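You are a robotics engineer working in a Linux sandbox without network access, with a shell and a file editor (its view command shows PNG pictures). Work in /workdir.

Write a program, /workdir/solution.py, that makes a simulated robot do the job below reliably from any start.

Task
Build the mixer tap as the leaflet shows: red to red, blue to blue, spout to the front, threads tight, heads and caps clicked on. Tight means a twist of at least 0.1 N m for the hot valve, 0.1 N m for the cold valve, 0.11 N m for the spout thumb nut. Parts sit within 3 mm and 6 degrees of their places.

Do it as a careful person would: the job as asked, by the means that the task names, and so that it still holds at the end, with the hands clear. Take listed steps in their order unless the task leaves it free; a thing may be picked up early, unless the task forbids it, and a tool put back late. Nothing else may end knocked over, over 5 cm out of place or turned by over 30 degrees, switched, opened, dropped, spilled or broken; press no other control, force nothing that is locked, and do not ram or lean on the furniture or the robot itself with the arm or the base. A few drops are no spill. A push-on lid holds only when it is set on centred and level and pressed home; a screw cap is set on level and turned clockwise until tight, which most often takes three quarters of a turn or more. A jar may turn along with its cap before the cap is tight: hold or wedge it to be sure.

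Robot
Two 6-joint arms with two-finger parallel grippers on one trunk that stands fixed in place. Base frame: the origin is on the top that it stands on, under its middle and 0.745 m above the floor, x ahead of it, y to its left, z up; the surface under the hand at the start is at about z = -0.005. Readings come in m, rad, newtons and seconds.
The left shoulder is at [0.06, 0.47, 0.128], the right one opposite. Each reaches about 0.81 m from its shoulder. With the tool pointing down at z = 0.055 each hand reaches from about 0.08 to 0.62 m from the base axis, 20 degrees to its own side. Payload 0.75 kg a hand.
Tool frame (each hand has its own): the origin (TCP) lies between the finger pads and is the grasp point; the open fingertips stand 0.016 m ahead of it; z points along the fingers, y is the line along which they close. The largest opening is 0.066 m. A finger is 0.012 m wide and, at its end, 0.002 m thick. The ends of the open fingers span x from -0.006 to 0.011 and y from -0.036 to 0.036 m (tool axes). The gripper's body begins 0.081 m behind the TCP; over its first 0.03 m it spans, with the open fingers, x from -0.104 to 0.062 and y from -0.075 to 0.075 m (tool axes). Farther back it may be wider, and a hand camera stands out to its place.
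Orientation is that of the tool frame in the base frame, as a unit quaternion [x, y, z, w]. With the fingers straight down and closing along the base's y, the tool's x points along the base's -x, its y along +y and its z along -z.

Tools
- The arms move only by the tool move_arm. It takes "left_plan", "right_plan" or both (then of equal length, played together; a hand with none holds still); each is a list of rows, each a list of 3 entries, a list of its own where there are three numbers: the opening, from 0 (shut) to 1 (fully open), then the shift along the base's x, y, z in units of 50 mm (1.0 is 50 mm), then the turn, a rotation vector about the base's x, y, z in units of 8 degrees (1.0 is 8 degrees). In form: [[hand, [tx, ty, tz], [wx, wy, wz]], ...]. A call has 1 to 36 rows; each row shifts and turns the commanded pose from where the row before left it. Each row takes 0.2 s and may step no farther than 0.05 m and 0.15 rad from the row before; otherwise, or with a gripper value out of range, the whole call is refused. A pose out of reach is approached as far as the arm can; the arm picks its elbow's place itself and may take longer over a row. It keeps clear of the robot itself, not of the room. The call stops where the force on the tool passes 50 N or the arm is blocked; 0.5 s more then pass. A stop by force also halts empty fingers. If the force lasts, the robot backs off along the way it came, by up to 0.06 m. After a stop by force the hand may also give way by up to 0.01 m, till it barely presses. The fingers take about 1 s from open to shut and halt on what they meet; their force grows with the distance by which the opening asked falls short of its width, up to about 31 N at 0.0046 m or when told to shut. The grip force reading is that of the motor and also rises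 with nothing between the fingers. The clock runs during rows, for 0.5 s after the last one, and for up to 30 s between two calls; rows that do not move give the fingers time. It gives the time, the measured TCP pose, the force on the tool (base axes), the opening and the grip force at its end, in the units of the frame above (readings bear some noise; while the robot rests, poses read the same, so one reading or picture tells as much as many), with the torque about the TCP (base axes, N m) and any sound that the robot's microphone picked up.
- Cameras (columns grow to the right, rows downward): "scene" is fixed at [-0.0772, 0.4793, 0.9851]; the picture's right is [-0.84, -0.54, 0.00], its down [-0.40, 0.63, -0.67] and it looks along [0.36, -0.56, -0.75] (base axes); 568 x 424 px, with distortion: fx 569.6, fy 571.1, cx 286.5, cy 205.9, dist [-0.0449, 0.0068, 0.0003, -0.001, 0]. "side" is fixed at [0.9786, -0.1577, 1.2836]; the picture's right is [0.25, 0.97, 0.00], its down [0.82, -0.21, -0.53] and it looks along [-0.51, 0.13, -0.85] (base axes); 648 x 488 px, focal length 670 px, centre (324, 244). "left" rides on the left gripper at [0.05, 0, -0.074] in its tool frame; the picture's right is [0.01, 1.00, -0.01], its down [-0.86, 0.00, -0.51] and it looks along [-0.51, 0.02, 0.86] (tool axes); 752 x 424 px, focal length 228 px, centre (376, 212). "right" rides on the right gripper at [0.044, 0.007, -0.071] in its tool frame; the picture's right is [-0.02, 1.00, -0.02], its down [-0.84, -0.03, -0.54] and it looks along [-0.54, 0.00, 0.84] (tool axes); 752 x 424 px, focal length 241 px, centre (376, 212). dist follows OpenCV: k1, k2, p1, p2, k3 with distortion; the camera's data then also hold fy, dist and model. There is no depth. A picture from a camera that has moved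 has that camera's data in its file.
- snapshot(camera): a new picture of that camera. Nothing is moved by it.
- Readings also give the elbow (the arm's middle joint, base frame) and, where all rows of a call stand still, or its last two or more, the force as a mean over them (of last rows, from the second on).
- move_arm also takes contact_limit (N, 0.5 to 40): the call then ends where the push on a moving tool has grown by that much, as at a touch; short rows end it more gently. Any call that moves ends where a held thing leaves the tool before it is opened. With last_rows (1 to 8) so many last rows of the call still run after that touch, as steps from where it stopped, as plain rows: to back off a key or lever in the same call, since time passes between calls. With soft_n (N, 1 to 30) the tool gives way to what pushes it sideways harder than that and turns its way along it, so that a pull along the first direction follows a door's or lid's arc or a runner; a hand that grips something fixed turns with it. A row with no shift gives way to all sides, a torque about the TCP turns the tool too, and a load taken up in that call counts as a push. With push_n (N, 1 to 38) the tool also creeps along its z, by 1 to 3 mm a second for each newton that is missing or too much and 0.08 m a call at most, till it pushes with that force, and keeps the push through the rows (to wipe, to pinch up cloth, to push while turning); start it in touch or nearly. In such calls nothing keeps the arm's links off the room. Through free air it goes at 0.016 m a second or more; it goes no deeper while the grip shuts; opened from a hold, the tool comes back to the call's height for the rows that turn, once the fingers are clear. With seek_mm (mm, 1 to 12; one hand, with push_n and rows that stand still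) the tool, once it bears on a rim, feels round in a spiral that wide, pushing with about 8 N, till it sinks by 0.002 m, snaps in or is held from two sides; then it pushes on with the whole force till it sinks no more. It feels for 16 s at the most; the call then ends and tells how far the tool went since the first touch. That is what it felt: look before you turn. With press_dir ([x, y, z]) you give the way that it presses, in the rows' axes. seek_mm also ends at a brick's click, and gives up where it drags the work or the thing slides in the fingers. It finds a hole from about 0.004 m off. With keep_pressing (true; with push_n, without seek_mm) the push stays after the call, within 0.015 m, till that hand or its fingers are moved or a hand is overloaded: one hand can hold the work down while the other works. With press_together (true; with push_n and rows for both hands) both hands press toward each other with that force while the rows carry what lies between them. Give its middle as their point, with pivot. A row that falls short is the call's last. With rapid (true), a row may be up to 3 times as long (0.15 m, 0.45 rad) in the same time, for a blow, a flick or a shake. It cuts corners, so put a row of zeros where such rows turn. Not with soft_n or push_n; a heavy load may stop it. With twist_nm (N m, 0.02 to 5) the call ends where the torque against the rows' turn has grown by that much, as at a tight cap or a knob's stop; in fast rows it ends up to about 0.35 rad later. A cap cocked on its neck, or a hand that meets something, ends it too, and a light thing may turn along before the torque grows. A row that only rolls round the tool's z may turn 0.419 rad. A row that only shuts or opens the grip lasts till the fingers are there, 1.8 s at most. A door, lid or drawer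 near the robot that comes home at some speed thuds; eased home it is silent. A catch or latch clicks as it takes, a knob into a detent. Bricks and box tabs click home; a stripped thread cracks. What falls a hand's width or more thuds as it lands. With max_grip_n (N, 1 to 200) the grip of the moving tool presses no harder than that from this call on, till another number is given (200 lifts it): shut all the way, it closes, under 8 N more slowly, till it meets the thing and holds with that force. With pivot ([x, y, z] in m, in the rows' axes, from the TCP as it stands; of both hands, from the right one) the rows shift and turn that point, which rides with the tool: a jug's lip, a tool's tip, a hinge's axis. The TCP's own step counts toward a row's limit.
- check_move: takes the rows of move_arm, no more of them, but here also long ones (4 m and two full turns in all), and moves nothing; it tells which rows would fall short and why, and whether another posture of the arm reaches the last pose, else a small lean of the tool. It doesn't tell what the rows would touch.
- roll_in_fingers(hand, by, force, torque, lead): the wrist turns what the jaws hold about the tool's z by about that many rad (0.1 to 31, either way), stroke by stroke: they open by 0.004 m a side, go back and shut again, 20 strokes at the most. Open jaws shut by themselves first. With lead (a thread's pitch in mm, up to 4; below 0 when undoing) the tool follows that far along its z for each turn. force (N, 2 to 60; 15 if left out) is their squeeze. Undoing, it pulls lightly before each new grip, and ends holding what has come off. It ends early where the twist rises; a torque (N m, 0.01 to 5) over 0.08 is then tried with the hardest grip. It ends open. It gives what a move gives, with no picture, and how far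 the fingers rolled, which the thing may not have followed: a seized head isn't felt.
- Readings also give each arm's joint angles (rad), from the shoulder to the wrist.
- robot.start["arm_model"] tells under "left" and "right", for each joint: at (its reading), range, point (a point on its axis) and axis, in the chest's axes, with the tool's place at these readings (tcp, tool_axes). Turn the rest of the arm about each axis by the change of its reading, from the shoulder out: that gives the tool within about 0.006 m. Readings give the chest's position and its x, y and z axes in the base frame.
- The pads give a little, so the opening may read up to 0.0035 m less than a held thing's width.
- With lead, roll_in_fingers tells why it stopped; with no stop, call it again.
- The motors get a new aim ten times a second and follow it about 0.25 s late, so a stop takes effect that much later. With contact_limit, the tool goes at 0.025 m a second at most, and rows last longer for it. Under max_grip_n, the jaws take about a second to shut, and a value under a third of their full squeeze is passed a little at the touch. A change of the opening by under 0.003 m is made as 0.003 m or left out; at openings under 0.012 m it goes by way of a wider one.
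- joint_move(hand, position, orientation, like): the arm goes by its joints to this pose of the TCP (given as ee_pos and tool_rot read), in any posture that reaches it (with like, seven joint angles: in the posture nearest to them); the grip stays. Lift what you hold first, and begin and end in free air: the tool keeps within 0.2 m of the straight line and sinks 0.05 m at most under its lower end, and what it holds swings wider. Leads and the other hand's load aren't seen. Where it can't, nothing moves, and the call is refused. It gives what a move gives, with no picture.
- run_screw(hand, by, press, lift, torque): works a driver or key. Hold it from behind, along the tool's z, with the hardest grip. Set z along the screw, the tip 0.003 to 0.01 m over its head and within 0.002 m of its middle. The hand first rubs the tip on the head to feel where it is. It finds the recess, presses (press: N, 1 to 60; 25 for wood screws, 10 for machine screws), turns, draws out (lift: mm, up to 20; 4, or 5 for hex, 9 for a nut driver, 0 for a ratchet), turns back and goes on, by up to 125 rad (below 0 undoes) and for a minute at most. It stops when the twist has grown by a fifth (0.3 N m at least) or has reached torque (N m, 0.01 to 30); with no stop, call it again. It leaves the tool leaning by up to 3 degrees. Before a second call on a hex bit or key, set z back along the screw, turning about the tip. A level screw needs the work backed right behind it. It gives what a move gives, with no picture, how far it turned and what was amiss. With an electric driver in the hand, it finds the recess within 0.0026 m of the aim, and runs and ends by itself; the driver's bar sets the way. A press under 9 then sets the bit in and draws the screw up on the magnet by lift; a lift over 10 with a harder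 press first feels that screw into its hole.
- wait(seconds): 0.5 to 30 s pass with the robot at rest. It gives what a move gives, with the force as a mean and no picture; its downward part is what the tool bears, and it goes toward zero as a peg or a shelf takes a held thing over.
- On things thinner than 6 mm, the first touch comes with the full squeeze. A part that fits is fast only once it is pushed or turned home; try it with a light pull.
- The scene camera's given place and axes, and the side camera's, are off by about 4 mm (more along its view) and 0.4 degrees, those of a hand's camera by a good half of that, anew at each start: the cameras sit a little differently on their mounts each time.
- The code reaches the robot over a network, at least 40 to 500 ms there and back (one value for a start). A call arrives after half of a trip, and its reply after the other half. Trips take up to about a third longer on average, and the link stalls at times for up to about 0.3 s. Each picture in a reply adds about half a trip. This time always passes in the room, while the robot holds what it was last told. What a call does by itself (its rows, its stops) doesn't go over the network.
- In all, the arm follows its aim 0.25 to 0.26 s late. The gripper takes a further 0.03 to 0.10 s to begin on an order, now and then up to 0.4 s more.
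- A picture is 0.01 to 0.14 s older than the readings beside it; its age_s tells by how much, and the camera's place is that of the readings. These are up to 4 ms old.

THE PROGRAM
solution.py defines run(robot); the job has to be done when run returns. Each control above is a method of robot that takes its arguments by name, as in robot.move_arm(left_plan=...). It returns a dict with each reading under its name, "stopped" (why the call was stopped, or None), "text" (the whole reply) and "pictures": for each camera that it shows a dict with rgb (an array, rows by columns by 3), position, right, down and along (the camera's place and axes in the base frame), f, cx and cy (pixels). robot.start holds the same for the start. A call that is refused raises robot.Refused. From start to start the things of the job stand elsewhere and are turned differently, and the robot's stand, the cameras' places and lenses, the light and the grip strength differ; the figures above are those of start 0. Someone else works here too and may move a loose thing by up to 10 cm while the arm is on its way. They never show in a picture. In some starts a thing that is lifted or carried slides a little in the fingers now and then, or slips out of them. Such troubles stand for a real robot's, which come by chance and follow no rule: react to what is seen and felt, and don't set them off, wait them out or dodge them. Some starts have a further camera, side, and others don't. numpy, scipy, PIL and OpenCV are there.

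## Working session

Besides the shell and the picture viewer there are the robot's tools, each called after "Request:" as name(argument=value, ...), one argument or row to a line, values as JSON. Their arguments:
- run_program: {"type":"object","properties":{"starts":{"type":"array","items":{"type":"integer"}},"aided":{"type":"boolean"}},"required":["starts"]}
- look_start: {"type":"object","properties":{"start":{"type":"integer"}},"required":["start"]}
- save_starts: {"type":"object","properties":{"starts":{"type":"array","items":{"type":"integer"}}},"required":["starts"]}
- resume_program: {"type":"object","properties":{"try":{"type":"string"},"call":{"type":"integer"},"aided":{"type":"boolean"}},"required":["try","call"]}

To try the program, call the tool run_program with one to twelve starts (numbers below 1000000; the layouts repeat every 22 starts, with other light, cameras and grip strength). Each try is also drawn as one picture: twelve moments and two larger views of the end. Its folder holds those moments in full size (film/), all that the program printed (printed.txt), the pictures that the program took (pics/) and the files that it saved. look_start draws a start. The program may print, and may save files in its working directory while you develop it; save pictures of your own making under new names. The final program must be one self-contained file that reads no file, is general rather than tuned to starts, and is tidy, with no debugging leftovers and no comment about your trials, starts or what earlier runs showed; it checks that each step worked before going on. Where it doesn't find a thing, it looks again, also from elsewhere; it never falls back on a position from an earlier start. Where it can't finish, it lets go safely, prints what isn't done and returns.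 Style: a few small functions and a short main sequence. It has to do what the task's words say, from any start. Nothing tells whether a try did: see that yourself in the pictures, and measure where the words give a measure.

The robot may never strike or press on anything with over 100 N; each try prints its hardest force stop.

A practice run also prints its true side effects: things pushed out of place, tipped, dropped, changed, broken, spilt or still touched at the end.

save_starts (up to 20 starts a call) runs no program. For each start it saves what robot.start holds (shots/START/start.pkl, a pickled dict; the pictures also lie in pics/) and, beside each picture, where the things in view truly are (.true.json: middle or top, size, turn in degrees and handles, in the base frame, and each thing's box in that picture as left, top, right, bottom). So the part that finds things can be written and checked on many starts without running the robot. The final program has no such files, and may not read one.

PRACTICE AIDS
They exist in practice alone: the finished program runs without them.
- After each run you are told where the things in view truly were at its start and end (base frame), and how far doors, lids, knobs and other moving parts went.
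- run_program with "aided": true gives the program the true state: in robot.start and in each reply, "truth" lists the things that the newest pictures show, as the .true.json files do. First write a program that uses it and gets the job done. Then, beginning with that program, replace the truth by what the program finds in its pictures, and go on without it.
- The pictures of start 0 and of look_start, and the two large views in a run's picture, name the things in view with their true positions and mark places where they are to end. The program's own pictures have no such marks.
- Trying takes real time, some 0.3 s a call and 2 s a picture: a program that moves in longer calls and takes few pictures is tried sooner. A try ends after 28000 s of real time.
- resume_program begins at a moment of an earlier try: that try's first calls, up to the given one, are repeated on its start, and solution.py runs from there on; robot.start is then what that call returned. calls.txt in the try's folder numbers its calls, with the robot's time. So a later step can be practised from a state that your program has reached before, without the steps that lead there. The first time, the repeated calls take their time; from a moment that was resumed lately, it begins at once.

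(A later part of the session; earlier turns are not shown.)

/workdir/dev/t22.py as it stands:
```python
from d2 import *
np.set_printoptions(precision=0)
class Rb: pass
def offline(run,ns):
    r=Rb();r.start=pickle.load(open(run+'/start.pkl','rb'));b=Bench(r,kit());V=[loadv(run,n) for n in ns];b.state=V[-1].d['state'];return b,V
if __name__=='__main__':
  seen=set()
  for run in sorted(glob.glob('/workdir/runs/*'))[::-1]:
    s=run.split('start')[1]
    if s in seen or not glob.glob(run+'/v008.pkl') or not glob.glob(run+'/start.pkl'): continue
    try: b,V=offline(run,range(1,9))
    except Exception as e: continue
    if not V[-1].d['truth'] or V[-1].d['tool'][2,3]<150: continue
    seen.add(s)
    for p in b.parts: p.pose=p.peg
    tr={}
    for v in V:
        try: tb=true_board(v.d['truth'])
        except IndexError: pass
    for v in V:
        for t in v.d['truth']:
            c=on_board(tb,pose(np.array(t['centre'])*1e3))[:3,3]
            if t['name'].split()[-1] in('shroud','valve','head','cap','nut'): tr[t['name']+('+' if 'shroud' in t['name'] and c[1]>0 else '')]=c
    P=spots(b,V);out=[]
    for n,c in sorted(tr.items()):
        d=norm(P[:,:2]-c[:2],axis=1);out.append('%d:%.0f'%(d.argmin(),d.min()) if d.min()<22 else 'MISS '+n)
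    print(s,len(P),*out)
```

```bash
cd /workdir && cat src/60_parts.py
```

```text
# ---------------------------------------------------------------- finding the parts

def all_ways(count, *turns):
    return tuple(spin(Z, 2 * np.pi * way / count) @ turn for way in range(count) for turn in turns)


UPRIGHT = (pose(),)
LEANING = all_ways(18, pose((-7.5, 0, 2), -Y * 33 * DEG))
ASKEW = all_ways(8, pose((-5, 0, -3), -Y * 13 * DEG))
LYING = all_ways(24, *(spin(Y, tilt * DEG) for tilt in (62, 88, 103)))
SPRAWLED = all_ways(48, *(spin(Y, dip * DEG) @ spin(X, roll * DEG) for dip, roll in ((-5, 90), (-13, 0), (-5, -90))))
TIPPED = all_ways(4, *(spin(Y, tilt * DEG) for tilt in (20, 32, 44))) + LYING + (DOWN,)  # first: off the board's edge


@dataclass(eq=False)
class Part:
    name: str
    shape: Shape
    seat: np.ndarray            # its pose in the finished tap
    proud: float                # how far above that it is let go
    rise: float                 # how far above that it meets what guides it
    hold: float                 # the height on its axis at which it is gripped
    depth: float                # how far the fingertips reach beyond that
    width: float
    fasten: callable = None
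    colour: tuple = None
    aside: float = 0            # how far off its axis it is gripped
    peg: np.ndarray = None      # its pose on the board's peg for it
    rests: tuple = UPRIGHT      # how it mostly lies
    falls: tuple = TIPPED       # how else it may
    stops: tuple = UPRIGHT + LYING[1::9]  # how it can be put down
    pose: np.ndarray = None
    in_hand: np.ndarray = None
    wobble: float = 0           # by how many degrees in_hand may be off
    misses: list = field(default_factory=list)  # where it was looked for in vain

    def __post_init__(self):
        self.handle = np.array([self.aside, 0, self.hold])
        self.stands = self.rests is UPRIGHT and not self.aside

    @property
    def gape(self):
        return self.width + (9 if self.aside else 12)

    @property
    def toppled(self):
        """Whether it is best stood up before it goes to its seat."""
        return lean(self.pose) > 45 * DEG if self.shape.tubes else self.stands and lean(self.pose) > 10 * DEG

    def lose(self, why):
        self.pose, self.misses = None, [*self.misses, apply(self.pose, skin(self.shape).mean(0))]
        raise Trouble(why)

    def lies_at(self, T, height):
        """Whether it lies on the axis of the pose T, within that height of it."""
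        if self.pose is None or T is None:
            return False
        miss, play = inv(T) @ self.pose, 9 if self.aside else 5
        return bool(norm(miss[:2, 3]) < play and abs(miss[2, 3]) < height and lean(miss) < 2.4 * play * DEG)


def kit():
    """The parts in the leaflet's order."""
    def stack(name, colour, y):
        return [Part(name + " seal", SEAL, pose((0, y, 94.3)), 4.5, 0, 2, 4.5, 4.7, centre, aside=16.6,
                     peg=pose((-100, y / 0.9, 8)), falls=LEANING[::2]),
                Part(name + " valve", valve_shape(colour), pose((0, y, 83.4)), 5, 9, 25.5, 6, 28.5, tighten, colour,
                     rests=LYING, falls=UPRIGHT, stops=LYING[1::9]),
                Part(name + " shroud", SHROUD, pose((0, y, 99.4)), 0, 26, 12, 7, 42),
                Part(name + " head", head_shape(colour), pose((0, y, 121.7)), 5.3, 17, 15, 8, 46, press, colour),
                Part(name + " cap", cap_shape(colour), pose((0, y, 148.7)), 1.3, 4, 11, 4, 20.5, press, colour)]

    return [*(part for pair in zip(stack("hot", RED, 90), stack("cold", BLUE, -90)) for part in pair),
            Part("bearing", BEARING, pose(Z * 89.6), 3, 42, 2.5, 4, 38, peg=pose((-50, -262, 8)), falls=LEANING[::2]),
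            Part("spout", SPOUT, pose(Z * 94.6), 0, 40, 26, 9, 36, swivel,
                 peg=pose((100, 64, 0.6), Z * 90 * DEG) @ spin(Y, -2 * DEG), rests=SPRAWLED, falls=(), stops=SPRAWLED[1::12]),
            Part("thumb nut", NUT, pose(Z * 134.6), 7.5, 5, 8.5, 5.5, 32.5, tighten)]


def spots(bench, views, colour):
    """Places with that colour, or with edges all ways round, that no known thing accounts for; the clearest first."""
    ground = np.moveaxis(np.mgrid[-330.0:330:3, -480:480:3, :1], 0, -1).reshape(-1, 3)
    ground[:, 2] = floor(ground) + 12
    known, tensor, weights = bench.obstacles(), 0, 1e-6
    for view in views:
        shown = view.sample(cv2.erode(view.clear, np.ones((5, 5))), ground) > 0
        shown[shown] = ~hidden(ground[shown], view.T[:3, 3], known)
        weight = (shown * (200 / norm(ground - view.T[:3, 3], axis=1)) ** 4).reshape(220, -1)
        top = view.sample(cv2.GaussianBlur(view.log, (0, 0), 1), ground).reshape(220, -1, 3)
        dx, dy = np.gradient(top, axis=(0, 1))
        products = np.dstack([(a * b).sum(2) for a, b in ((dx, dx), (dx, dy), (dy, dy))])
        tensor += products / (products[..., ::2].sum(2, keepdims=True) + 0.015) * weight[..., None]
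        tensor += (tinted(top, colour or ANY) * weight)[..., None] * (2, 0, 2)
        weights += weight
    xx, xy, yy = cv2.split(cv2.GaussianBlur(tensor / (weights + 0.03)[..., None], (0, 0), 5))
    roundness = (xx + yy - np.hypot(xx - yy, 2 * xy)) / 2
    peaks = (roundness == cv2.dilate(roundness, np.ones((9, 9)))) & (roundness > 0.04)
    peaks = np.flatnonzero(peaks.ravel() & (distance(ground, known) > 1))
    return ground[peaks[np.argsort(-roundness.flat[peaks])[:16]]]


def nearest_views(views, place, known):
    """The views that show the ground round this place, the best first."""
    def worth(view):
        points = place + RING[::6] * 18
        shown = view.sample(view.clear, points) & ~hidden(points, view.T[:3, 3], known)
        return (shown.mean() - 0.5) / norm(view.T[:3, 3] - place) ** 2

    return sorted((view for view in views if worth(view) > 0), key=worth, reverse=True)


def refine(shape, T, spread, views, known):
    """The pose near T that fits all the views."""
    for view in views[::-1]:
        found, information, quality = view.track([(shape, T)], known, T, spread)
        if quality > 0.3:
            T, spread = found, inv(inv(spread) + information) + doubt(T, (0.5, 0.5, 0.5), [wobble(T) / 2] * 3)
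    return T


def recognise(part, place, families, views, known):
    """The best fit from each family of like poses round a place: how well the views bear it out, and the pose."""
    def likeness(poses, blur, others):
        T = poses[len(poses) // 2]
        scores = [view.scores(view.edges([(shape, T)], others, T), poses, blur) for view in views[:2] for shape in pieces]
        scores += [view.overlaps(part.shape, part.colour, mask, poses) for view, mask in zip(views, masks)]
        return np.mean(scores, 0) * (1 - 0.09 * lean(T) * part.stands)

    views = nearest_views(views, place, known)[:3]
    pieces = [part.shape, replace(part.shape, tubes=[])] if part.shape.tubes else [part.shape]
    masks = [view.paint(part.colour, place, known) for view in views[:2] if part.colour]
    if not views or masks and np.sum(masks) < 20:
        return []
    guesses = sorted((max(zip(likeness(poses, 2, []), poses), key=by_score) for poses in families), key=by_score)
    play = np.full(3, 1 if part.stands else 4)
    found = [refine(part.shape, T, doubt(T, (2, 2, 2), play * wobble(T)), views, known) for _, T in guesses[-8:]]
    trust = 0.75 ** sum(norm((miss - place)[:2]) < 25 for miss in part.misses)
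    return [(trust * likeness(T[None], 1, known)[0], T) for T in found]


def on_its_foot(T):
    return lean(T) < 8 * DEG and abs(T[2, 3] - floor(T[:3, 3])) < 3.5


def has_room(shape, T, known):
    points = apply(T, skin(shape))
    if lean(T) < 8 * DEG and not on_its_foot(T):
        return False
    return distance(points, known).min() > -4 and distance((points + points.mean(0)) / 2, known).min() > 0


def identify(bench, part, places, views, turns):
    """How well the part fits at best, resting at any of the places with any of the turns; and that pose."""
    known, fits = bench.obstacles(), [(0, None)]
    grid = poses_of(np.mgrid[-24:25:2.5, -24:25:2.5, :1, :1, :1, :1].reshape(6, -1).T)
    centred = pose(-Z * skin(part.shape).mean(0))
    for place in places[distance(places, known) > 1]:
        families = (resting(part.shape, grid @ pose(place) @ turn @ centred) for turn in turns)
        fits += [fit for fit in recognise(part, place, families, views, known) if has_room(part.shape, fit[1], known)]
    return max(fits, key=by_score)


def sort_out(bench, views):
    """Finds the parts that lie about. The plainest come first, so that they no longer mislead."""
    loose = [part for part in bench.parts if part.peg is None and part.pose is not part.seat]
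    for part in loose:
        part.pose = None
    for enough, part in product((0.42, 0.33), sorted(loose, key=lambda part: (not part.colour, len(part.rests), -part.width))):
        if part.pose is None:
            score, T = identify(bench, part, spots(bench, views, part.colour), views, part.rests)
            part.pose = T if score > enough else None
    shrouds = [part for part in loose if part.shape is SHROUD and part.pose is not None]
    for part, T in zip(shrouds, sorted((part.pose for part in shrouds), key=lambda T: -T[1, 3])):
        part.pose = T


def take_stock(bench):
    pictures = bench.robot.start["pictures"]
    bench.state[:5] = max(find_board(pictures[name]) for name in ("scene", "side") if name in pictures)[1]
    for part in bench.parts:
        part.pose = part.peg
    sort_out(bench, list(bench.survey(0)))


def search(bench, part):
    """Looks all over the bench for a part that is not where it was thought to be."""
    views = list(bench.survey(12))
    if len(part.misses) > 1:
        sort_out(bench, views)
    part.pose = None
    fits = [identify(bench, part, spots(bench, views, part.colour)[:5 + 2 * len(part.misses)], views, part.rests + part.falls)]
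    for T, turns in ((part.peg, UPRIGHT + LEANING * bool(part.aside)), (pose(Z * part.proud) @ part.seat, UPRIGHT + ASKEW)):
        if T is not None:
            fits += recognise(part, apply(T, Z * (part.hold + 9)), (T @ turns)[:, None], views, bench.obstacles())
    score, T = max(fits, key=by_score)
    if score < 0.15:
        raise Trouble("it is nowhere to be seen")
    part.pose = T
```

```bash
cd /workdir && cat src/70_work.py
```

```text
# ---------------------------------------------------------------- choosing arm and grasp

def awkwardness(arm, T, rise, opening, bodies):
    """How badly the tool's pose T suits the arm, which comes down to it by `rise`; and the joint angles for it."""
    if T[2, 2] > 0.25:
        return np.inf, PARKED
    costs = []
    for roll in (-1.5, 1.5):
        q = arm.solve(T, PARKED + np.eye(6)[3] * roll)
        both = np.array([q, arm.solve(pose(Z * rise) @ T, q)])
        beyond = np.maximum(LOWEST + (0, 0, 0.1, 0, 0, 0) - both, both - HIGHEST).clip(0).sum()
        straight = 30 * (0.5 - np.abs(both[:, 4])).clip(0).max() + 10 * max(1 - q[2], 0) ** 2
        costs.append((150 * beyond + straight + 0.15 * (q[3] ** 2 + q[5] ** 2), q))
    cost, q = min(costs, key=by_score)
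    if cost > 60:
        return 10 * cost, q
    points = gripper(opening) / arm.bench.state[4]
    gaps, back = distance(apply(T, points) + np.outer((0, 19, 38), Z)[:, None], bodies).min(0), -points[:, 2]
    cost += sum(4 * np.exp(-(norm(q - failure) / 0.5) ** 2) for failure in arm.failures)
    cost += 0.3 * np.exp(-gaps / (1.5 + 0.03 * back)).clip(0, 100).sum() + (0.06 * back - gaps).clip(0).max()
    return cost + (lean(T @ arm.mount @ DOWN) / (55 * DEG)) ** 2, q


def stance(arm, part, T, in_hand, rise):
    """The best of the tool's poses round the axis of the part at T: its cost and joint angles."""
    bodies, options = arm.bench.obstacles(part), []
    for turn in [0] if part.shape.tubes or part.aside and lean(T) > 10 * DEG else range(0, 360, 15):
        tool = T @ spin(Z, turn * DEG) @ inv(in_hand)
        if part.aside or abs(tool[2, 1]) < 0.75:
            cost, q = awkwardness(arm, tool, rise, part.gape, bodies)
            options.append((cost + 30 * tool[2, 1] ** 2 * (not part.aside), q))
    return min(options, key=by_score, default=(np.inf, PARKED))


def grasps(part):
    """Poses of the part in the fingers that are worth trying."""
    if part.aside:
        upright = spin(Y, -0.65 * min(lean(part.pose), 33 * DEG))  # so that the inner finger clears the peg
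        return [pose((2.5, 0, -part.depth), Z * turn * DEG) @ DOWN @ upright @ pose(-part.handle) for turn in (-90, 90)]
    if part.shape.tubes and part.toppled:
        return [pose((2.5, 0, -5), Y * tilt * DEG) @ DOWN @ spin(Z, turn) @ spin(X, roll * DEG) @ spin(Y, -21 * DEG) @ pose(-part.handle)
                for tilt, turn, roll in product(range(-40, 41, 20), (0, np.pi), (-45, 45))]
    poses = [pose((2.5, 0, -part.depth), Y * tilt * DEG) @ DOWN @ pose(-part.handle, Z * turn * DEG)
             for tilt in range(-170, 181, 10) if abs(abs(tilt) - lean(part.pose) / DEG) < 55
             for turn in range(0, 360 if part.shape.tubes else 1, 15)]
    return [T for T in poses if distance(gripper(part.width + 16), [(Shape(tubes=part.shape.tubes), T)]).min() > 6.5]


def plan(bench, part, goal, rise):
    """The least awkward way to pick a part up and put it at the goal: cost, arm, grasp and the joint angles to pick with."""
    T, options = part.pose, [(np.inf, None, None, None)]
    if not part.shape.tubes:
        T = T @ spin(Z, np.arctan2(T[2, 1], T[2, 0])) if lean(T) > 10 * DEG else pose(T[:3, 3])
    for arm, in_hand in product(bench.arms, grasps(part)):
        cost, q = stance(arm, part, T, in_hand, 30)
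        cost += 6 * abs(lean(DOWN @ in_hand) - lean(T)) / part.depth ** 0.5
        if cost < min(options, key=by_score)[0]:
            options.append((cost + stance(arm, part, goal, in_hand, rise + 10)[0], arm, in_hand, q))
    return min(options, key=by_score)


def stops(bench, part):
    """Some poses in which to put a part down on clear ground: between the arms, and to either side."""
    ground, known = np.mgrid[-330.0:130:10, -400:401:10, :1].reshape(3, -1).T, bench.obstacles(part)
    ground[:, 2] = floor(ground)
    level = np.ptp(floor(ground[:, None] + RING[::9] * 35), axis=1) == 0
    ground = ground[level & (distance(ground[:, None] + RING[::9] * 30 + Z * 30, known).min(1) > 29)]
    places = [ground[norm(ground - on_board(bench.state, pose(wish))[:3, 3], axis=1).argmin()]
              for wish in ((130, 0, 0), (350, 250, 0), (350, -250, 0))]
    poses = [resting(part.shape, pose(place) @ turn @ pose(-Z * part.hold)) for place, turn in product(places, part.stops)]
    return [T for T in poses if has_room(part.shape, T, known)]


def route(bench, part):
    """Where to take a part next: to its seat or, if no one grasp serves for that, to a place to grip it anew."""
    seat = pose(Z * part.proud) @ part.seat
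    if part.shape.tubes:  # on its side, a spout can only be gripped by its tube
        part.handle, part.width = ((0.8, 0.2) @ BEND[1:3], 17.4) if part.toppled else (Z * part.hold, 36)
    cost, *how = plan(bench, part, seat, part.rise)
    options = [(cost + 15 * part.toppled, *how, seat, part.rise)]
    for stop in stops(bench, part):
        toll, best = 3 + 4 * lean(stop), min(options, key=by_score)[0]
        cost, *how = plan(bench, part, stop, 0) if toll + 2 < best else [best]
        if toll + cost < best:
            options.append((toll + cost + plan(bench, replace(part, pose=stop), seat, part.rise)[0], *how, stop, 0))
    cost, *how = min(options, key=by_score)
    if cost > 150:
        part.pose = None
        raise Trouble("no hand can get at it")
    return how


# ---------------------------------------------------------------- handling the parts

def facing(T, like):
    """The pose T of a round part, spun about its axis to be most like another."""
    return T @ spin(Z, heading(inv(T) @ like))


def wobble(T):
    """By how many degrees a part's pose may be off: one that stands upright is surely level."""
    return 0.3 if lean(T) < 6 * DEG else 2.5


def sight(arm, part, shifts, turn):
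    """Looks at a part that the hand does not hold, and corrects its pose."""
    def trial(wider):
        found, _, quality = view.track([(part.shape, T)], others, T, doubt(T, shifts, [turn] * 3) * (1 + wider) ** 2)
        return quality - 0.08 * wider, found

    view, T, others = arm.look(), part.pose, arm.bench.obstacles(part)
    quality, found = max(map(trial, [0, 1] * (2 + int(turn))), key=by_score)
    if quality < max(0.42 - 0.07 * len(part.misses), 0.25):
        part.lose("it is not where it should be")
    part.pose = pose(found[:3, 3]) if part.stands and on_its_foot(found) else found


def approach(arm, part, in_hand, q, opening):
    """Brings the open fingers round a part."""
    def grasp():
        return (part.pose if part.shape.tubes else facing(part.pose, planned @ in_hand)) @ inv(in_hand)

    planned, turn = arm.tool(q), wobble(part.pose)
    up = (Z - planned[:3, 1] * planned[2, 1]) / norm(planned[:2, 1])
    arm.bench.make_way(arm)
    arm.jaws = WIDE
    arm.travel(arm.reach(pose(Z * 20) @ planned @ pose(-Z * 35), q))
    sight(arm, part, (4, 4, 1), turn)
    arm.jaws = opening
    arm.glide(pose(up * 22) @ grasp())
    sight(arm, part, (1.5, 1.5, 0.7), turn / 2)
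    arm.glide(pose(up * 8) @ grasp())
    if norm((arm.tool() - grasp())[:3, 3]) > 17:
        raise Trouble("something is in the hand's way")
    arm.creep(grasp()[:3, 3], 1, up)


def tip_up(bench, part):
    """Tips a seal up till it leans on its peg, which frees its wall; gripped across, it would squash once off the peg."""
    def option(arm, T):
        (before, q), (after, _) = (awkwardness(arm, T @ step @ inv(across), 30, 52, bodies) for step in (pose(), way[-1]))
        return before + after + min(stance(arm, part, T @ way[-1], wall, 30)[0] for wall in grasps(part)), arm, q

    across, bodies = pose((2.5, 0, -3)) @ DOWN, bench.obstacles(part)
    way = [pose((-slide, 0, lift), -Y * angle * DEG) for angle, slide, lift in
           ((8, -0.3, 2.5), (16, 0.5, 5), (22, 2.3, 6), (25, 6.2, 5.5), (32, 8.5, 2.8), (32, 4.5, 1.8))]
    _, arm, q = min((option(arm, part.peg @ spin(Z, turn * DEG)) for arm in bench.arms for turn in range(0, 360, 15)), key=by_score)
    approach(arm, part, across, q, 52)
    arm.grip(0, max_grip_n=200)
    tool, start = arm.tool(), facing(part.peg, arm.tool() @ across)
    for step in way:
        arm.glide(start @ step @ inv(start) @ tool, free=False)
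    part.pose = arm.tool() @ inv(tool) @ start
    withdraw(arm)
    sight(arm, part, (3, 3, 1.5), 7)


def pick(arm, part, in_hand):
    arm.grip(0, max_grip_n=200)
    if not arm.holds(part):
        raise Trouble("the fingers missed it")
    start = arm.tool()
    part.in_hand = inv(start) @ (part.pose if part.shape.tubes else facing(part.pose, start @ in_hand))
    part.in_hand[1, 3] += apply(in_hand - part.in_hand, part.handle)[1]
    on_peg, part.wobble = part.lies_at(part.peg, 4), wobble(part.pose)
    arm.load, arm.bench.sounds, part.pose, part.misses = part, "", None, []
    for _ in range(4 * on_peg):
        arm.inch(np.r_[0.6 * (start - arm.tool())[:2, 3], 3])
    arm.glide(pose(Z * 45) @ start, 6)


def inspect(arm, part, shift=1, slides=(0, 3)):
    """Looks how the part sits in the fingers, where it may have slid; tells whether that could be made out."""
    def trial(slide):
        turns = part.wobble * shift + (part.wobble + 1) * slide * np.array([bool(part.aside), 1, 0])
        spread = doubt(part.in_hand, (shift + slide, 0.4, shift + slide), turns)
        found, _, quality = view.track([(part.shape, T)], [], T @ pose(part.handle), spread)
        return quality - 0.03 * slide, inv(arm.tool()) @ found @ pose(-part.handle)

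    if not arm.holds(part):
        raise Trouble("it left the fingers")
    view = arm.look()
    T = arm.tool() @ part.in_hand
    quality, part.in_hand = max((0.3, part.in_hand), *map(trial, slides), key=by_score)
    return quality > 0.3


def place(arm, part, goal, rise):
    """Carries the held part to the goal, the last `rise` of the way down by feel."""
    def over(height):
        return pose(Z * height) @ (goal if part.shape.tubes else facing(goal, planned @ part.in_hand)) @ inv(part.in_hand)

    def down_to(height):
        return goal[:3, 3] + Z * height - arm.tool()[:3, :3] @ part.in_hand[:3, 3]

    def check():
        if not inspect(arm, part) and rise:
            raise Trouble("it has turned in the fingers")

    check()
    q = stance(arm, part, goal, part.in_hand, rise + 10)[1]
    planned = arm.tool(q)
    ahead = pose(goal[:3, :3] @ (-100, 0, 130) * bool(part.shape.tubes))  # a tube that has sunk hangs free there
    arm.travel(arm.reach(ahead @ over(rise + 35), q))
    if part.shape.tubes:
        check()
        arm.glide(over(rise + 35))
    for enough in np.add(np.clip(rise - 5, 2.5, 10.5) if rise else 9, (0, 0.7, 1.4)):
        check()
        arm.glide(over(rise + 14))
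        arm.creep(down_to(rise + 6), 1.5)
        inspect(arm, part, 0.5, [0])
        arm.creep(down_to(rise + 1), 0.5)
        if arm.insert(down_to(0), enough):
            return let_go(arm, part)
        arm.glide(over(rise + 20), free=False)
    raise Trouble("it does not go in")


def let_go(arm, part):
    part.pose, arm.load = arm.tool() @ part.in_hand, None
    height = part.pose[2, 3]
    withdraw(arm)
    sight(arm, part, (2, 2, 3), 3)
    part.pose[2, 3] = min(part.pose[2, 3], height)


def withdraw(arm):
    arm.grip(min(WIDE, arm.opening + 16))
    arm.glide(pose(Z * 20) @ arm.tool() @ pose(-Z * 20), free=False)


def move(bench, part):
    """Brings a part one step nearer to its seat."""
    if part.pose is None:
        search(bench, part)
    elif part.aside and part.lies_at(part.peg, 4):
        tip_up(bench, part)
    else:
        arm, in_hand, q, goal, rise = route(bench, part)
        approach(arm, part, in_hand, q, part.gape)
        pick(arm, part, in_hand)
        place(arm, part, goal, rise)


# ---------------------------------------------------------------- fastening

def hover(bench, part, height, roll, opening):
    """Brings the fingertips of the nearer arm down to a height on the axis of a part's seat."""
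    T = pose(part.seat[:3, 3] + Z * height) @ DOWN
    arm = max(bench.arms, key=lambda arm: arm.solve(T, PARKED)[2])
    T = T @ spin(Z, roll - arm.solve(T, PARKED)[5])
    bench.make_way(arm)
    arm.jaws = opening
    arm.travel(arm.reach(pose(Z * (part.proud + 25)) @ T, PARKED))
    arm.look()
    descend(arm, T)
    return arm, T


def descend(arm, T):
    arm.glide(pose(Z * 7) @ T)
    if not arm.look().located:
        raise Trouble("the tap is not where it was")
    arm.creep(T[:3, 3], 1)


def bear_on(bench, part, opening, force):
    """Presses on a part till it snaps or the force is reached, and feels whether it is down on its seat."""
    top = skin(part.shape)[:, 2].max()
    arm, T = hover(bench, part, top + part.proud + 2, 0, opening)
    heard = bench.sounds.count("snap")
    for _ in range(30):
        arm.nudge(-Z * 3)
        if bench.sounds.count("snap") > heard or arm.force[2] > force or norm(arm.force) > 45:
            break
    height = arm.tool()[2, 3] - top - part.seat[2, 3]
    arm.glide(pose(Z * 25) @ T, free=False)
    return height


def press(bench, part):
    """Presses a part till it clicks; if it stays high, it is set on anew for the next try."""
    for _ in range(2):
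        height = bear_on(bench, part, max(part.width - 24, 6), 44)
        if "snap" in bench.sounds.rpartition("pop")[2] and abs(height) < 3:
            return
    if height > 3:
        move(bench, part)
    raise Trouble("it did not click home")


def centre(bench, part):
    """Brings a seal over its collar by closing the fingers on the equally wide port below it, and presses it down."""
    gleam = []
    for roll in (-0.8, 0.8):
        arm, _ = hover(bench, part, -2.5, roll, 58)
        arm.grip(33 * bench.state[4], max_grip_n=8)
        if arm.opening > 39.8 * bench.state[4]:
            arm.inch(Z * 5, free=False)
            raise Trouble("it hung over the port's edge and was drawn up")
        withdraw(arm)
        gleam.append(arm.look().gleam(apply(part.seat, RING * part.aside + Z * 3)))
    height = bear_on(bench, part, 30.5 * bench.state[4], 22)
    if np.mean(gleam) - 0.15 * height > 0.72:  # a bare port is brighter than the seal, and lower
        part.lose("the bare port shows")
    if height > 2.5:
        raise Trouble("it is not down on the port")


def tighten(bench, part):
    """Screws a part in stroke by stroke, till two strokes running end well above the twist that counts as tight."""
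    def turn(angle):
        arm.play([arm.aim + np.eye(6)[5] * angle * share / 3 for share in (1, 2, 3)])
        torques.append(arm.torque[2])
        return arm.torque[2] - np.median(torques)

    arm, T = hover(bench, part, part.hold + 6, -2.5, part.width + 18)
    torques, tight = [], 0
    for _ in range(6):
        turn(0.06)  # with open fingers, this reads the wrist's own friction
    for stroke in range(18):
        descend(arm, T @ pose(Z * min(5 + stroke / 2, 8.5), Z * 0.36))
        start = arm.q
        arm.grip(0, max_grip_n=200)
        if not arm.holds(part):
            raise Trouble("it is not on its thread")
        tight = tight + 1 if any(turn(0.08 if tight else 0.28) > 0.18 for _ in range(15)) else 0
        arm.grip(part.width + 18)
        arm.follow(np.linspace(arm.q, arm.reach(pose(Z * 9) @ arm.tool(start), start), 17)[1:])
        if tight == 2:
            withdraw(arm)
            if bear_on(bench, part, 0, 18) > 3.5:
                raise Trouble("it jams above its seat")
            return
    raise Trouble("it does not get tight")


def bearing_of(arm, part):
    """Looks which way the seated spout points."""
    def likeness(angle):
        T = part.seat @ spin(Z, angle)
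        edges = view.edges([(Shape(tubes=part.shape.tubes), T)], others, T)
        return view.scores(edges, T[None], 1)[0] * len(edges) ** 0.5

    view, others = arm.look(), arm.bench.obstacles(part)
    angle = max(np.arange(-72, 72, 0.5) * DEG, key=likeness)
    if likeness(angle) < 4.8:
        raise Trouble("its tube is not to be seen")
    return angle


def swivel(bench, part):
    """Leads the spout to the front by its tube."""
    def option(arm, T, angle):
        (before, q), (after, _) = (awkwardness(arm, spin(Z, way) @ T, 40, 34, bench.obstacles(part)) for way in (angle, 0))
        return before + after, arm, q, T

    def over_tube(shares, angle):
        forks = [part.seat @ pose(BEND[1] + share * (BEND[2] - BEND[1]) - Z * 7, Z * turn) @ DOWN
                 for share in shares for turn in (0, np.pi)]
        _, arm, q, T = min((option(arm, T, angle) for arm in bench.arms for T in forks), key=by_score)
        bench.make_way(arm)
        arm.jaws = WIDE
        arm.travel(arm.reach(pose(Z * 45, Z * angle) @ T, q))
        return arm, T

    for _ in range(4):
        angle = bearing_of(over_tube([0.2], 0)[0], part)
        if abs(angle) < 2.7 * DEG:
            return
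        part.pose = part.seat @ spin(Z, angle)
        arm, T = over_tube([0.2, 0.55, 0.9], angle)
        arm.jaws = 34
        descend(arm, spin(Z, angle) @ T)
        arm.grip(20)
        for way in np.linspace(angle, 0, int(abs(angle) / 0.15) + 3)[1:]:
            arm.glide(spin(Z, way) @ T, free=False)
        arm.creep(T[:3, 3] + Y * np.sign(angle), 0.7)
        part.pose = part.seat
        withdraw(arm)
    raise Trouble("it does not point to the front")
```

```bash
cd /workdir && cat src/80_main.py; cat mk.sh; cat dev/debug.py
```

```text
# ---------------------------------------------------------------- the job

def works(name, step, *arguments, tries=1):
    """Runs a step and tells whether it worked."""
    for _ in range(tries):
        try:
            step(*arguments)
            return True
        except Trouble as trouble:
            print(f"{name}: {trouble}")
    return False


def mount(bench, part):
    """Brings a part to its seat from wherever it is, and fastens it."""
    for _ in range(5):
        if part.lies_at(pose(Z * part.proud) @ part.seat, np.clip(part.rise - 4, 6, 12.5)):
            if part.fasten:
                part.fasten(bench, part)
            part.pose = part.seat
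            return
        move(bench, part)
    raise Trouble("it does not stay on its seat")


def recover(bench, part):
    """Frees the hands after a failed step, and looks what has become of the part; if still held, it is put down."""
    for arm in bench.arms_out():
        arm.failures.append(arm.q)
        arm.note_sag(0, 0.006)
        arm.jump(arm.q - arm.sag)
        if arm.load and arm.holds(part):
            place(arm, part, min(stops(bench, part), key=lambda T: stance(arm, part, T, part.in_hand, 10)[0] + 10 * lean(T)), 0)
        else:
            arm.load = None
            withdraw(arm)
            if part.pose is not None:
                arm.grip(WIDE)
                sight(arm, part, (3, 3, 3), 5)


def install(bench, part):
    for arm in bench.arms:
        arm.failures = []
    for attempt in range(9):
        if works(part.name, mount, bench, part):
            return True
        if not works(part.name, recover, bench, part, tries=4):
            break
        if attempt % 3 == 2:
            part.pose = None
    return False


def run(robot):
    bench = Bench(robot, kit())
    left = [*bench.parts, bench.parts[-2]]  # the nut may drag the spout along
    if works("first look", take_stock, bench, tries=3):
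        while left and install(bench, left[0]):
            left.pop(0)
    works("clearing the hands", bench.make_way, tries=3)
    print("Not done: " + ", ".join(part.name for part in bench.parts if part in left) if left else "The tap is built.")
#!/bin/sh
# mk.sh [experiment] : builds solution.py with the practice hooks
cd /workdir; cat src/[1-9]*.py $1 dev/debug.py > solution.py; python -m py_compile solution.py


# ================= practice only
import pickle, time, traceback
np.set_printoptions(precision=1, suppress=True, linewidth=220)
_LOG = open('log.txt', 'w'); _T0 = time.time(); _N = dict(pic=0, call=0, t=0); _TRUTH = {}; _MOVES = []
def log(*a): print('%4d %5.0fs' % (_N['call'], _N['t']), *a, file=_LOG, flush=True)
def P6(T): t = twist(T); return '[%.1f %.1f %.1f | %.1f %.1f %.1f]' % (*t[:3], *t[3:] / DEG)
def PA(T): return 'none' if T is None else '[%.1f %.1f %.1f lean %.1f to %.0f]' % (*T[:3, 3], lean(T) / DEG, np.arctan2(T[1, 2], T[0, 2]) / DEG)
_B=[]; _CK=open('ck.pkl','wb')
def resumed(robot, run, call):
    f=open('/workdir/runs/%s/ck.pkl'%run,'rb')
    while True:
        c=pickle.load(f)
        if c[0]==call: break
    b=Bench(robot,kit()); b.state,b.spread=c[1:3]; _N['call']=call
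    for a,d in zip(b.arms,c[3]):
        vars(a).update(d); a.load=None if a.load is None else b.parts[a.load]
    for p,d in zip(b.parts,c[4]): p.pose,p.in_hand=d[:2]
    return b
class Spy:
    def __init__(s, r): s._r = r; s.start = r.start; s.Refused = r.Refused
    def __getattr__(s, n):
        def f(**k):
            if _B:
                b=_B[0]; pickle.dump((_N['call'], b.state, b.spread, [{k:(b.parts.index(v) if k=='load' and v else v) for k,v in vars(a).items() if k not in('bench','reply')} for a in b.arms], [(p.pose,p.in_hand,p.seat) for p in b.parts]), _CK); _CK.flush()
            _N['call'] += 1
            try: r = getattr(s._r, n)(**k)
            except s.Refused as e: _N['call'] -= 1; log('REFUSED', n, e); raise
            odd = [l for l in r['text'].split('\n') if not l.startswith(('time_s', 'left_', 'right_', 'chest', 'stops so far', 'left joints allow', 'right joints allow'))]
            _N['t'] = r.get('time_s', _N['t'])
            if (odd or r['stopped']) and n != 'snapshot' or 'heard' in r['text']: log('   !', n, odd)
            if n == 'snapshot': _TRUTH['t'] = r.get('truth'); _TRUTH['pic'] = r['pictures'][k['camera']]
            return r
        return f
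def wrapm(cls, name):
    def deco(f):
        g = globals() if cls is None else None
        old = g[name] if g else getattr(cls, name)
        new = lambda *a, **k: f(old, *a, **k)
        if g: g[name] = new
        else: setattr(cls, name, new)
    return deco
@wrapm(View, 'track')
def _(old, v, b, o, T, S):
    r = old(v, b, o, T, S); v.info = (inv(T) @ r[0], r[2]); return r
@wrapm(Arm, 'look')
def _(old, a):
    v = old(a); _N['pic'] += 1; v.n = _N['pic']; v.truth = _TRUTH['t']
    pic = dict(_TRUTH['pic']); pic['rgb'] = cv2.imencode('.jpg', pic['rgb'][:, :, ::-1], [cv2.IMWRITE_JPEG_QUALITY, 98, cv2.IMWRITE_JPEG_SAMPLING_FACTOR, cv2.IMWRITE_JPEG_SAMPLING_FACTOR_444])[1]
    pickle.dump(dict(pic=pic, T=v.T, clear=np.packbits(v.clear), located=v.located, truth=v.truth, state=a.bench.state.copy(), tool=a.tool(), arm=a.name, q=a.q,
                     opening=a.opening, poses=[p.pose for p in a.bench.parts]), open('v%03d.pkl' % v.n, 'wb'))
    log('  look', v.n, a.name, 'q %.2f' % v.info[1], P6(v.info[0]), 'tool', a.tool()[:3, 3])
    return v
_run = run
def run(robot):
    pickle.dump({k: v for k, v in robot.start.items() if k != 'pictures'}, open('start.pkl', 'wb'))
    try: _run(Spy(robot))
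    except Exception: log('CRASH', traceback.format_exc())
    finally: pickle.dump(_MOVES, open('moves.pkl', 'wb')); log('END real %.0f s, cpu %.0f s' % (time.time() - _T0, time.process_time()))
def true_board(truth):
    b=[t for t in truth if t['name']=='mixer body'][0];s=b['size'][0]/.2338
    return np.array([b['centre'][0]*1e3,b['centre'][1]*1e3,b['centre'][2]*1e3-75.2*s,(b['yaw']+90)*DEG,s])
def tell(word):
    T = _TRUTH.get('t') or []
    if any(t['name'] == 'mixer body' for t in T): _TRUTH['b'] = true_board(T)
    for t in T:
        if t['name'].endswith(word) and 'b' in _TRUTH:
            c = on_board(_TRUTH['b'], pose(np.array(t['centre']) * 1e3))[:3, 3]
            log('  TRUE', t['name'], c, 'foot %.1f' % (c[2] - t['size'][2] * 500 / _TRUTH['b'][4]), 'tilt', t['tilt'], 'yaw', t['yaw'], {k: v for k, v in t.items() if k not in ('name', 'centre', 'size', 'yaw', 'tilt', 'foot_top_z', 'box')})
@wrapm(View, 'track')
def _(old, v, *a):
    r = old(v, *a); _TRUTH['q0'] = _TRUTH.get('q', 0); _TRUTH['q'] = r[2]; _TRUTH.setdefault('qs', []).append(r[2]); return r
@wrapm(None, 'plan')
def _(old, *a):
    r = old(*a); _TRUTH.setdefault('costs', []).append(round(r[0], 1)); return r
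@wrapm(None, 'route')
def _(old, b, p):
    t = time.time(); _TRUTH['costs'] = []; T = p.pose; r = old(b, p); log('PLAN', p.name, PA(T), 'cost', *_TRUTH['costs'], r[0].name, 'hand', PA(DOWN @ r[1]), 'q', r[2], 'to', PA(r[3]), '%.1fs' % (time.time() - t)); return r
def tel(part, label='TRUE'):
    T = _TRUTH.get('t') or []; tell('xx')
    if 'b' not in _TRUTH: return
    at = (part.seat if part.pose is None else part.pose)[:2, 3]; word = part.name.split()[-1]
    C = [(on_board(_TRUTH['b'], pose(np.array(t['centre']) * 1e3))[:3, 3], t) for t in T if t['name'].endswith(word) and (not part.colour or t['name'][:3] == part.name[:3])]
    if C:
        c, t = min(C, key=lambda c: norm(c[0][:2] - at)); log(label, part.name, c, 'foot %.1f' % (c[2] - t['size'][2] * 500 / _TRUTH['b'][4]), 'tilt', t['tilt'], 'yaw %.0f' % (t['yaw'] + 90 - _TRUTH['b'][3] / DEG))
@wrapm(None, 'install')
def _(old, b, p):
    r = old(b, p); log('DONE' if r else 'FAILED', p.name); tel(p, 'FINAL'); return r
@wrapm(None, 'move')
def _(old, b, p):
    try: old(b, p)
    finally: tel(p)
@wrapm(None, 'identify')
def _(old, b, p, places, views, turns):
    t = time.time(); r = old(b, p, places, views, turns); log('IDENT', p.name, len(places), len(turns), '%.2f' % r[0], PA(r[1]), '%.0fs' % (time.time() - t)); return r
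@wrapm(None, 'search')
def _(old, b, p):
    old(b, p); log('FOUND', p.name, PA(p.pose))
@wrapm(None, 'bear_on')
def _(old, b, p, *a):
    _TRUTH['f'] = 0; r = old(b, p, *a); log('PRESS', p.name, '%.1f' % r, 'F %.0f' % _TRUTH['f'], b.sounds); return r
@wrapm(None, 'bearing_of')
def _(old, a, p):
    r = old(a, p); log('BEARING %.1f' % (r / DEG)); tel(p); return r
_print = print
def print(*a, **k):
    _print(*a, **k)
    if not k: log('SAY', *a)
@wrapm(None, 'sight')
def _(old, a, p, *r):
    T = p.pose
    try: return old(a, p, *r)
    finally: log('  sight', PA(T), '->', PA(p.pose), 'q %.2f' % max(_TRUTH['qs'][-4 - 2 * int(r[1]):]), p.name); note(a, p, T if p.pose is None else p.pose)
def note(a, p, T):
    f = 'v%03d.pkl' % _N['pic']; d = pickle.load(open(f, 'rb')); d['poses'][a.bench.parts.index(p)] = T; pickle.dump(d, open(f, 'wb'))
@wrapm(None, 'inspect')
def _(old, a, p, *r):
    T = p.in_hand
    try: return old(a, p, *r)
    finally:
        log('  inspect', PA(DOWN @ T), '->', PA(DOWN @ p.in_hand), 'q %.2f %.2f' % (_TRUTH['q0'], _TRUTH['q']), 'open %.1f' % a.opening, 'at', PA(a.tool() @ p.in_hand))
        note(a, p, a.tool() @ p.in_hand)
_TRAIL = []
@wrapm(Arm, 'nudge')
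def _(old, a, *r, **k):
    q0, a0, l0 = a.q, a.aim, a.sag.copy(); x = old(a, *r, **k); _TRAIL.append(a.tool()[:3, 3]); _MOVES.append((a.side, _N['call'], q0, a0, a.aim, a.q, l0)); return x
@wrapm(Arm, 'creep')
def _(old, a, g, *r, **k):
    _TRAIL[:] = [a.tool()[:3, 3]]; x = old(a, g, *r, **k); log('  creep', ' | '.join('%.1f %.1f %.1f' % tuple(p - g) for p in _TRAIL)); return x
@wrapm(Arm, 'grip')
def _(old, a, *r, **k):
    old(a, *r, **k); log('  grip', '%.1f' % r[0], k, '-> %.1f' % a.opening, a.reply[a.name + '_gripper_force'], 'tool', a.tool()[:3, 3], 'scale %.3f' % a.bench.state[4])
@wrapm(Arm, 'sink')
def _(old, a, h, *r, **k):
    g = h; _TRAIL[:] = [a.tool()[:3, 3]]; x = old(a, h, *r, **k); log('  sink', ' | '.join('%.1f %.1f %.1f' % tuple(p - g) for p in _TRAIL)); return x
@wrapm(Bench, '__init__')
def _(old, b, *r):
    old(b, *r); _B[:] = [b]
_ROLL = []; _K = open('k.txt', 'w')
@wrapm(Arm, 'play')
def _(old, a, aims, **k):
    d = aims[-1] - a.aim; old(a, aims, **k)
    _TRUTH['f'] = max(_TRUTH.get('f', 0), a.force[2]); print(a.side, *np.r_[a.q, a.aim, a.force, a.torque].round(5), file=_K, flush=True)
    if not d[:5].any() and d[5]: _ROLL.append('%.0f' % (100 * a.torque[2]))
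    elif _ROLL: log('ROLL', ' '.join(_ROLL)); _ROLL.clear()
@wrapm(Arm, 'feel_round')
def _(old, a, T):
    n = _N['call']; r = old(a, T); log('  FEEL', r, _N['call'] - n, a.tool()[:3, 3] - T); return r
@wrapm(View, 'gleam')
def _(old, v, p):
    r = old(v, p); log('GLEAM %.2f' % r); return r
```

```bash
cd /workdir && cat dev/t44.py dev/t67.py dev/t69.py dev/ed.py; ls runs | tail -20; df -h /workdir | tail -1
```

```text
from t22 import *
np.set_printoptions(precision=2)
def restore(run,call):
    run='/workdir/runs/'+run;r=Rb();r.start=pickle.load(open(run+'/start.pkl','rb'));b=Bench(r,kit());f=open(run+'/ck.pkl','rb')
    while True:
        c=pickle.load(f)
        if c[0]==call: break
    b.state,b.spread=c[1:3]
    for a,d in zip(b.arms,c[3]): vars(a).update(d); a.load=None if a.load is None else b.parts[a.load]
    for p,d in zip(b.parts,c[4]): p.pose,p.in_hand=d[:2]
    return b
if __name__=='__main__':
  for c in range(int(sys.argv[3]),int(sys.argv[4])):
    b=restore(sys.argv[1],c);a=b.arms[int(sys.argv[2])];print(c,a.q,a.aim,a.tool()[:3,3].round(1),a.force,a.opening)
# t67.py RUN CALL PART VIEWFROM [misses]: offline search + route
from t44 import *
np.set_printoptions(precision=1)
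def PA(T): return 'none' if T is None else '[%.1f %.1f %.1f lean %.1f to %.0f head %.0f]' % (*T[:3, 3], lean(T) / DEG, np.arctan2(T[1, 2], T[0, 2]) / DEG, np.arctan2(T[1,0],T[0,0])/DEG)
import d2;oldp,oldr=plan,recognise
def plan(*a):
    r=oldp(*a);print('%.1f'%r[0],end=' ');return r
def recognise(p,place,*a):
    r=oldr(p,place,*a)
    if r: s,T=max(r,key=by_score);print('  at',place,'%.2f'%s,PA(T))
    return r
d2.plan=plan;d2.recognise=recognise
if __name__=='__main__':
    b=restore(sys.argv[1],int(sys.argv[2]));p=b.parts[int(sys.argv[3])];V=[loadv(sys.argv[1],n) for n in range(int(sys.argv[4]),int(sys.argv[4])+10)]
    b.find_leaflet(V);b.survey=lambda s:V;t=time.time();search(b,p);print(PA(p.pose),time.time()-t)
    t=time.time();r=route(b,p);print('\n',r[0].name,PA(DOWN@r[1]),r[2],PA(r[3]),'tool',PA(r[0].tool(r[2])@DOWN),distance(apply(r[0].tool(r[2]),gripper(p.gape)),b.obstacles(p)).min(),time.time()-t)
# collects the recorded searches with their truth
from d2 import *
import re
np.set_printoptions(precision=0);K=kit();cases=[]
for run in sorted(glob.glob('/workdir/runs/04[5-9]_*')+glob.glob('/workdir/runs/05*')):
    L=open(run+'/log.txt').read().split('\n');looks=[];epoch=0;E={};S=[];last={}
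    for l in L:
        w=l.split()
        if len(w)<4: continue
        if w[2]=='look': looks.append(int(w[3]));E.setdefault(epoch,[]).append(looks[-1])
        if w[2]=='creep' or 'DROP' in l: epoch+=1
        if w[2]=='IDENT' and len(looks)>12: last[int(w[0])]=(int(w[0]),[i for i,p in enumerate(K) if ' '+p.name+' ' in l][0],looks[-1],epoch)
    truth={}
    for call,i,n,e in last.values():
        if (i,e) not in truth:
            C=[];D={m:pickle.load(open(run+'/v%03d.pkl'%m,'rb')) for m in E[e]};tb=None
            for m,d in D.items():
                try: tb=true_board(d['truth'])
                except: pass
            for m,d in D.items():
                for t in d['truth'] or []:
                    if m>n-10 and t['name'].endswith(K[i].name.split()[-1]) and (not K[i].colour or t['name'][:3]==K[i].name[:3]):
                        c=on_board(tb,pose(np.array(t['centre'])*1e3))[:3,3]
                        o=D[n]['poses'][i^1] if i in(0,1,4,5) else None
                        if o is None or norm(c[:2]-o[:2,3])>12: C.append((c,t['tilt']))
            truth[i,e]=dict(run=run.split('/')[-1],part=i,truth=C[-1] if C else None,searches=[],close=[m for m,d in D.items() if d['tool'][2,3]<170 and m>n-10])
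            cases.append(truth[i,e])
        truth[i,e]['searches'].append((call,n))
pickle.dump(cases,open('cases.pkl','wb'))
for k,c in enumerate(cases): print(k,c['run'][1:3]+'_'+c['run'][9:],K[c['part']].name,c['truth'] and '%s %s'%c['truth'],c['searches'][0],len(c['searches']),len(c['close']),end='\n' if k%2 else '   ||   ')
def sub(f,*pairs):
    f='/workdir/'+f; s=open(f).read()
    for a,b in zip(pairs[::2],pairs[1::2]):
        if isinstance(a,tuple):
            i=s.index(a[0]); j=s.index(a[1],i+1) if a[1] else len(s); s=s[:i]+b+s[j:]
        else:
            assert s.count(a)==1,(s.count(a),a); s=s.replace(a,b)
    open(f,'w').write(s)
045_start27
046_start27
047_start22
047_start28
047_start29
047_start31
047_start32
047_start37
048_start23
048_start39
048_start40
048_start42
048_start43
048_start47
049_start48
049_start49
049_start50
049_start51
049_start52
049_start53
/dev/vda        252G   11G   71G  14% /
```

```bash
cd /workdir && cat dev/v.py dev/c.py dev/sum.sh dev/g.sh dev/rec.sh dev/x7.py
```

```text
from d2 import *
# v.py run:view:x,y,z[:part] ... : crops round board points, 80 mm wide; view as "N+" takes the best two of N..N+9
L=[];K=kit()
for a in sys.argv[1:]:
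    run,n,p,*i=a.split(':');p=np.array(eval(p),float);run=run if '_' in run else '049_start'+run
    V=[loadv(run,int(n))] if n[-1]!='+' else nearest_views([loadv(run,k) for k in range(int(n[:-1]),int(n[:-1])+10)],p,FIXED)[:2]
    for v in V:
        l=apply(inv(v.T),p);u,w=v.pixels(l).astype(int);h=int(v.focal[0]*42/l[2]);z=max(2,round(125/h))
        T=v.d['poses'][int(i[0])] if i else None
        L.append(cv2.resize(draw(v,[(v.edges([(K[int(i[0])].shape,T)],FIXED,pose(),4),pose())] if T is not None else [],z,(u-h,w-h,u+h,w+h),'%s:%d'%(run[-2:],v.n)),(250,250),interpolation=cv2.INTER_AREA))
grid(L,min(6,len(L)))
from d2 import *
# c.py zoom half run:view:part ... : crops round a part with its model
K=kit();L=[];z=int(sys.argv[1]);h=int(sys.argv[2])
for a in sys.argv[3:]:
    *r,n,i=a.split(':');run=r[0] if r else run;i=int(i)
    v=loadv(run,int(n));T=v.d['poses'][i];T=K[i].seat if T is None else T
    u,w=v.pixels(apply(inv(v.T),apply(T,Z*K[i].hold))).astype(int)
    L.append(draw(v,[(v.edges([(K[i].shape,T)],FIXED,pose(),6),pose())],z,(u-h,w-h,u+h,w+h),run+':'+n))
grid(L,max(1,1510//L[0].shape[1]) if len(L)*L[0].shape[1]>1510 else len(L))
#!/bin/bash
cd /workdir/runs; for r in $1*; do echo "== $r $(grep END $r/log.txt | cut -c12-) refused $(grep -c REFUSED $r/log.txt)"; grep -E "PRESS" $r/log.txt | awk '{printf "%s %s(%s) ", substr($5,1,3),$6,$8}'; echo; grep -E "FEEL|SAY|   ! |FOUND|CRASH" $r/log.txt | grep -vE "heard: snap'\]|tap is built" | cut -c1-150 | head -${2:-14}; grep ROLL $r/log.txt | awk '$NF>24{printf "%d:%s ", NF-3, $NF}'; grep PLAN $r/log.txt | sed -E 's/.*PLAN (hot |cold |thumb )?([a-z]{2}).*cost ([0-9.]+) .*/\2 \3/' | tr '\n' ' '; echo; done
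#!/bin/bash
# g.sh RUNPREFIX PATTERN [width]
for R in /workdir/runs/$1*; do echo "== $(basename $R)"; grep -E "$2|CRASH|Error" $R/log.txt | sed -E 's/^ *([0-9]+) +[0-9]+s/\1/; s/  */ /g; s/\{\}//' | cut -c1-${3:-170}; done
#!/bin/bash
# rec.sh RUN 'part name' : the story of one part
awk -v p="$2" '$0~"PLAN "p{on=1} on{print} $0~"(DONE|FAILED) "p{exit}' /workdir/runs/$1/log.txt | grep -E "${3:-SAY|TRUE|FOUND|DONE|FAILED}" | sed -E 's/^ *([0-9]+) +[0-9]+s/\1/; s/  */ /g; s/'"$2"':? ?//; s/ foot [-0-9.]+//; s/(cost [0-9.inf]+)[0-9. inf]* (left|right)/\1 \2/; s/(look [0-9]+) .*/\1/' | uniq | cut -c1-${4:-150}

# practice only: lets parts fall on purpose, to exercise the recovery
_R = np.random.default_rng(); _DROP = {}; _jump, _travel, _pick = Arm.jump, Arm.travel, pick
def _due(a, phase):
    if a.load and _DROP.setdefault(a.load.name, _R.choice(3, p=(.25, .55, .2)) if _R.random() < 0.4 or a.load.shape.tubes else -1) == phase:
        _DROP[a.load.name] = -1; return True
def _drop(a):
    log('SAY TEST DROP', a.load.name, a.tool()[:3, 3])
    if a.load.shape.tubes and _R.random() < 0.5:
        for g in (8, 5, 3): a.play([a.aim] * 3, max_grip_n=g)
        a.play([a.aim] * 2, max_grip_n=200); log('SAY TEST DROOP'); return
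    a.jaws = a.opening + 8; a.play([a.aim] * 4); a.jaws = 0; a.play([a.aim] * 4)
def jump(a, aim):
    if _due(a, 1): _jump(a, a.aim + _R.random() * (aim - a.aim)); _drop(a)
    _jump(a, aim)
def travel(a, q):
    _travel(a, q)
    if _due(a, 2): _drop(a)
def pick(a, *r):
    _pick(a, *r)
    if _due(a, 0): _drop(a)
Arm.jump, Arm.travel = jump, travel
def run(robot):
    bench = Bench(robot, kit()); take_stock(bench); bad = []
    for part in [*bench.parts, bench.parts[-2]]:
        group = part.name[:3] if part.name[:3] in ('hot', 'col') else 'mid'
        if group not in bad and not install(bench, part) and not part.name.endswith(('seal', 'shroud')): bad.append(group)
    bench.make_way()
```

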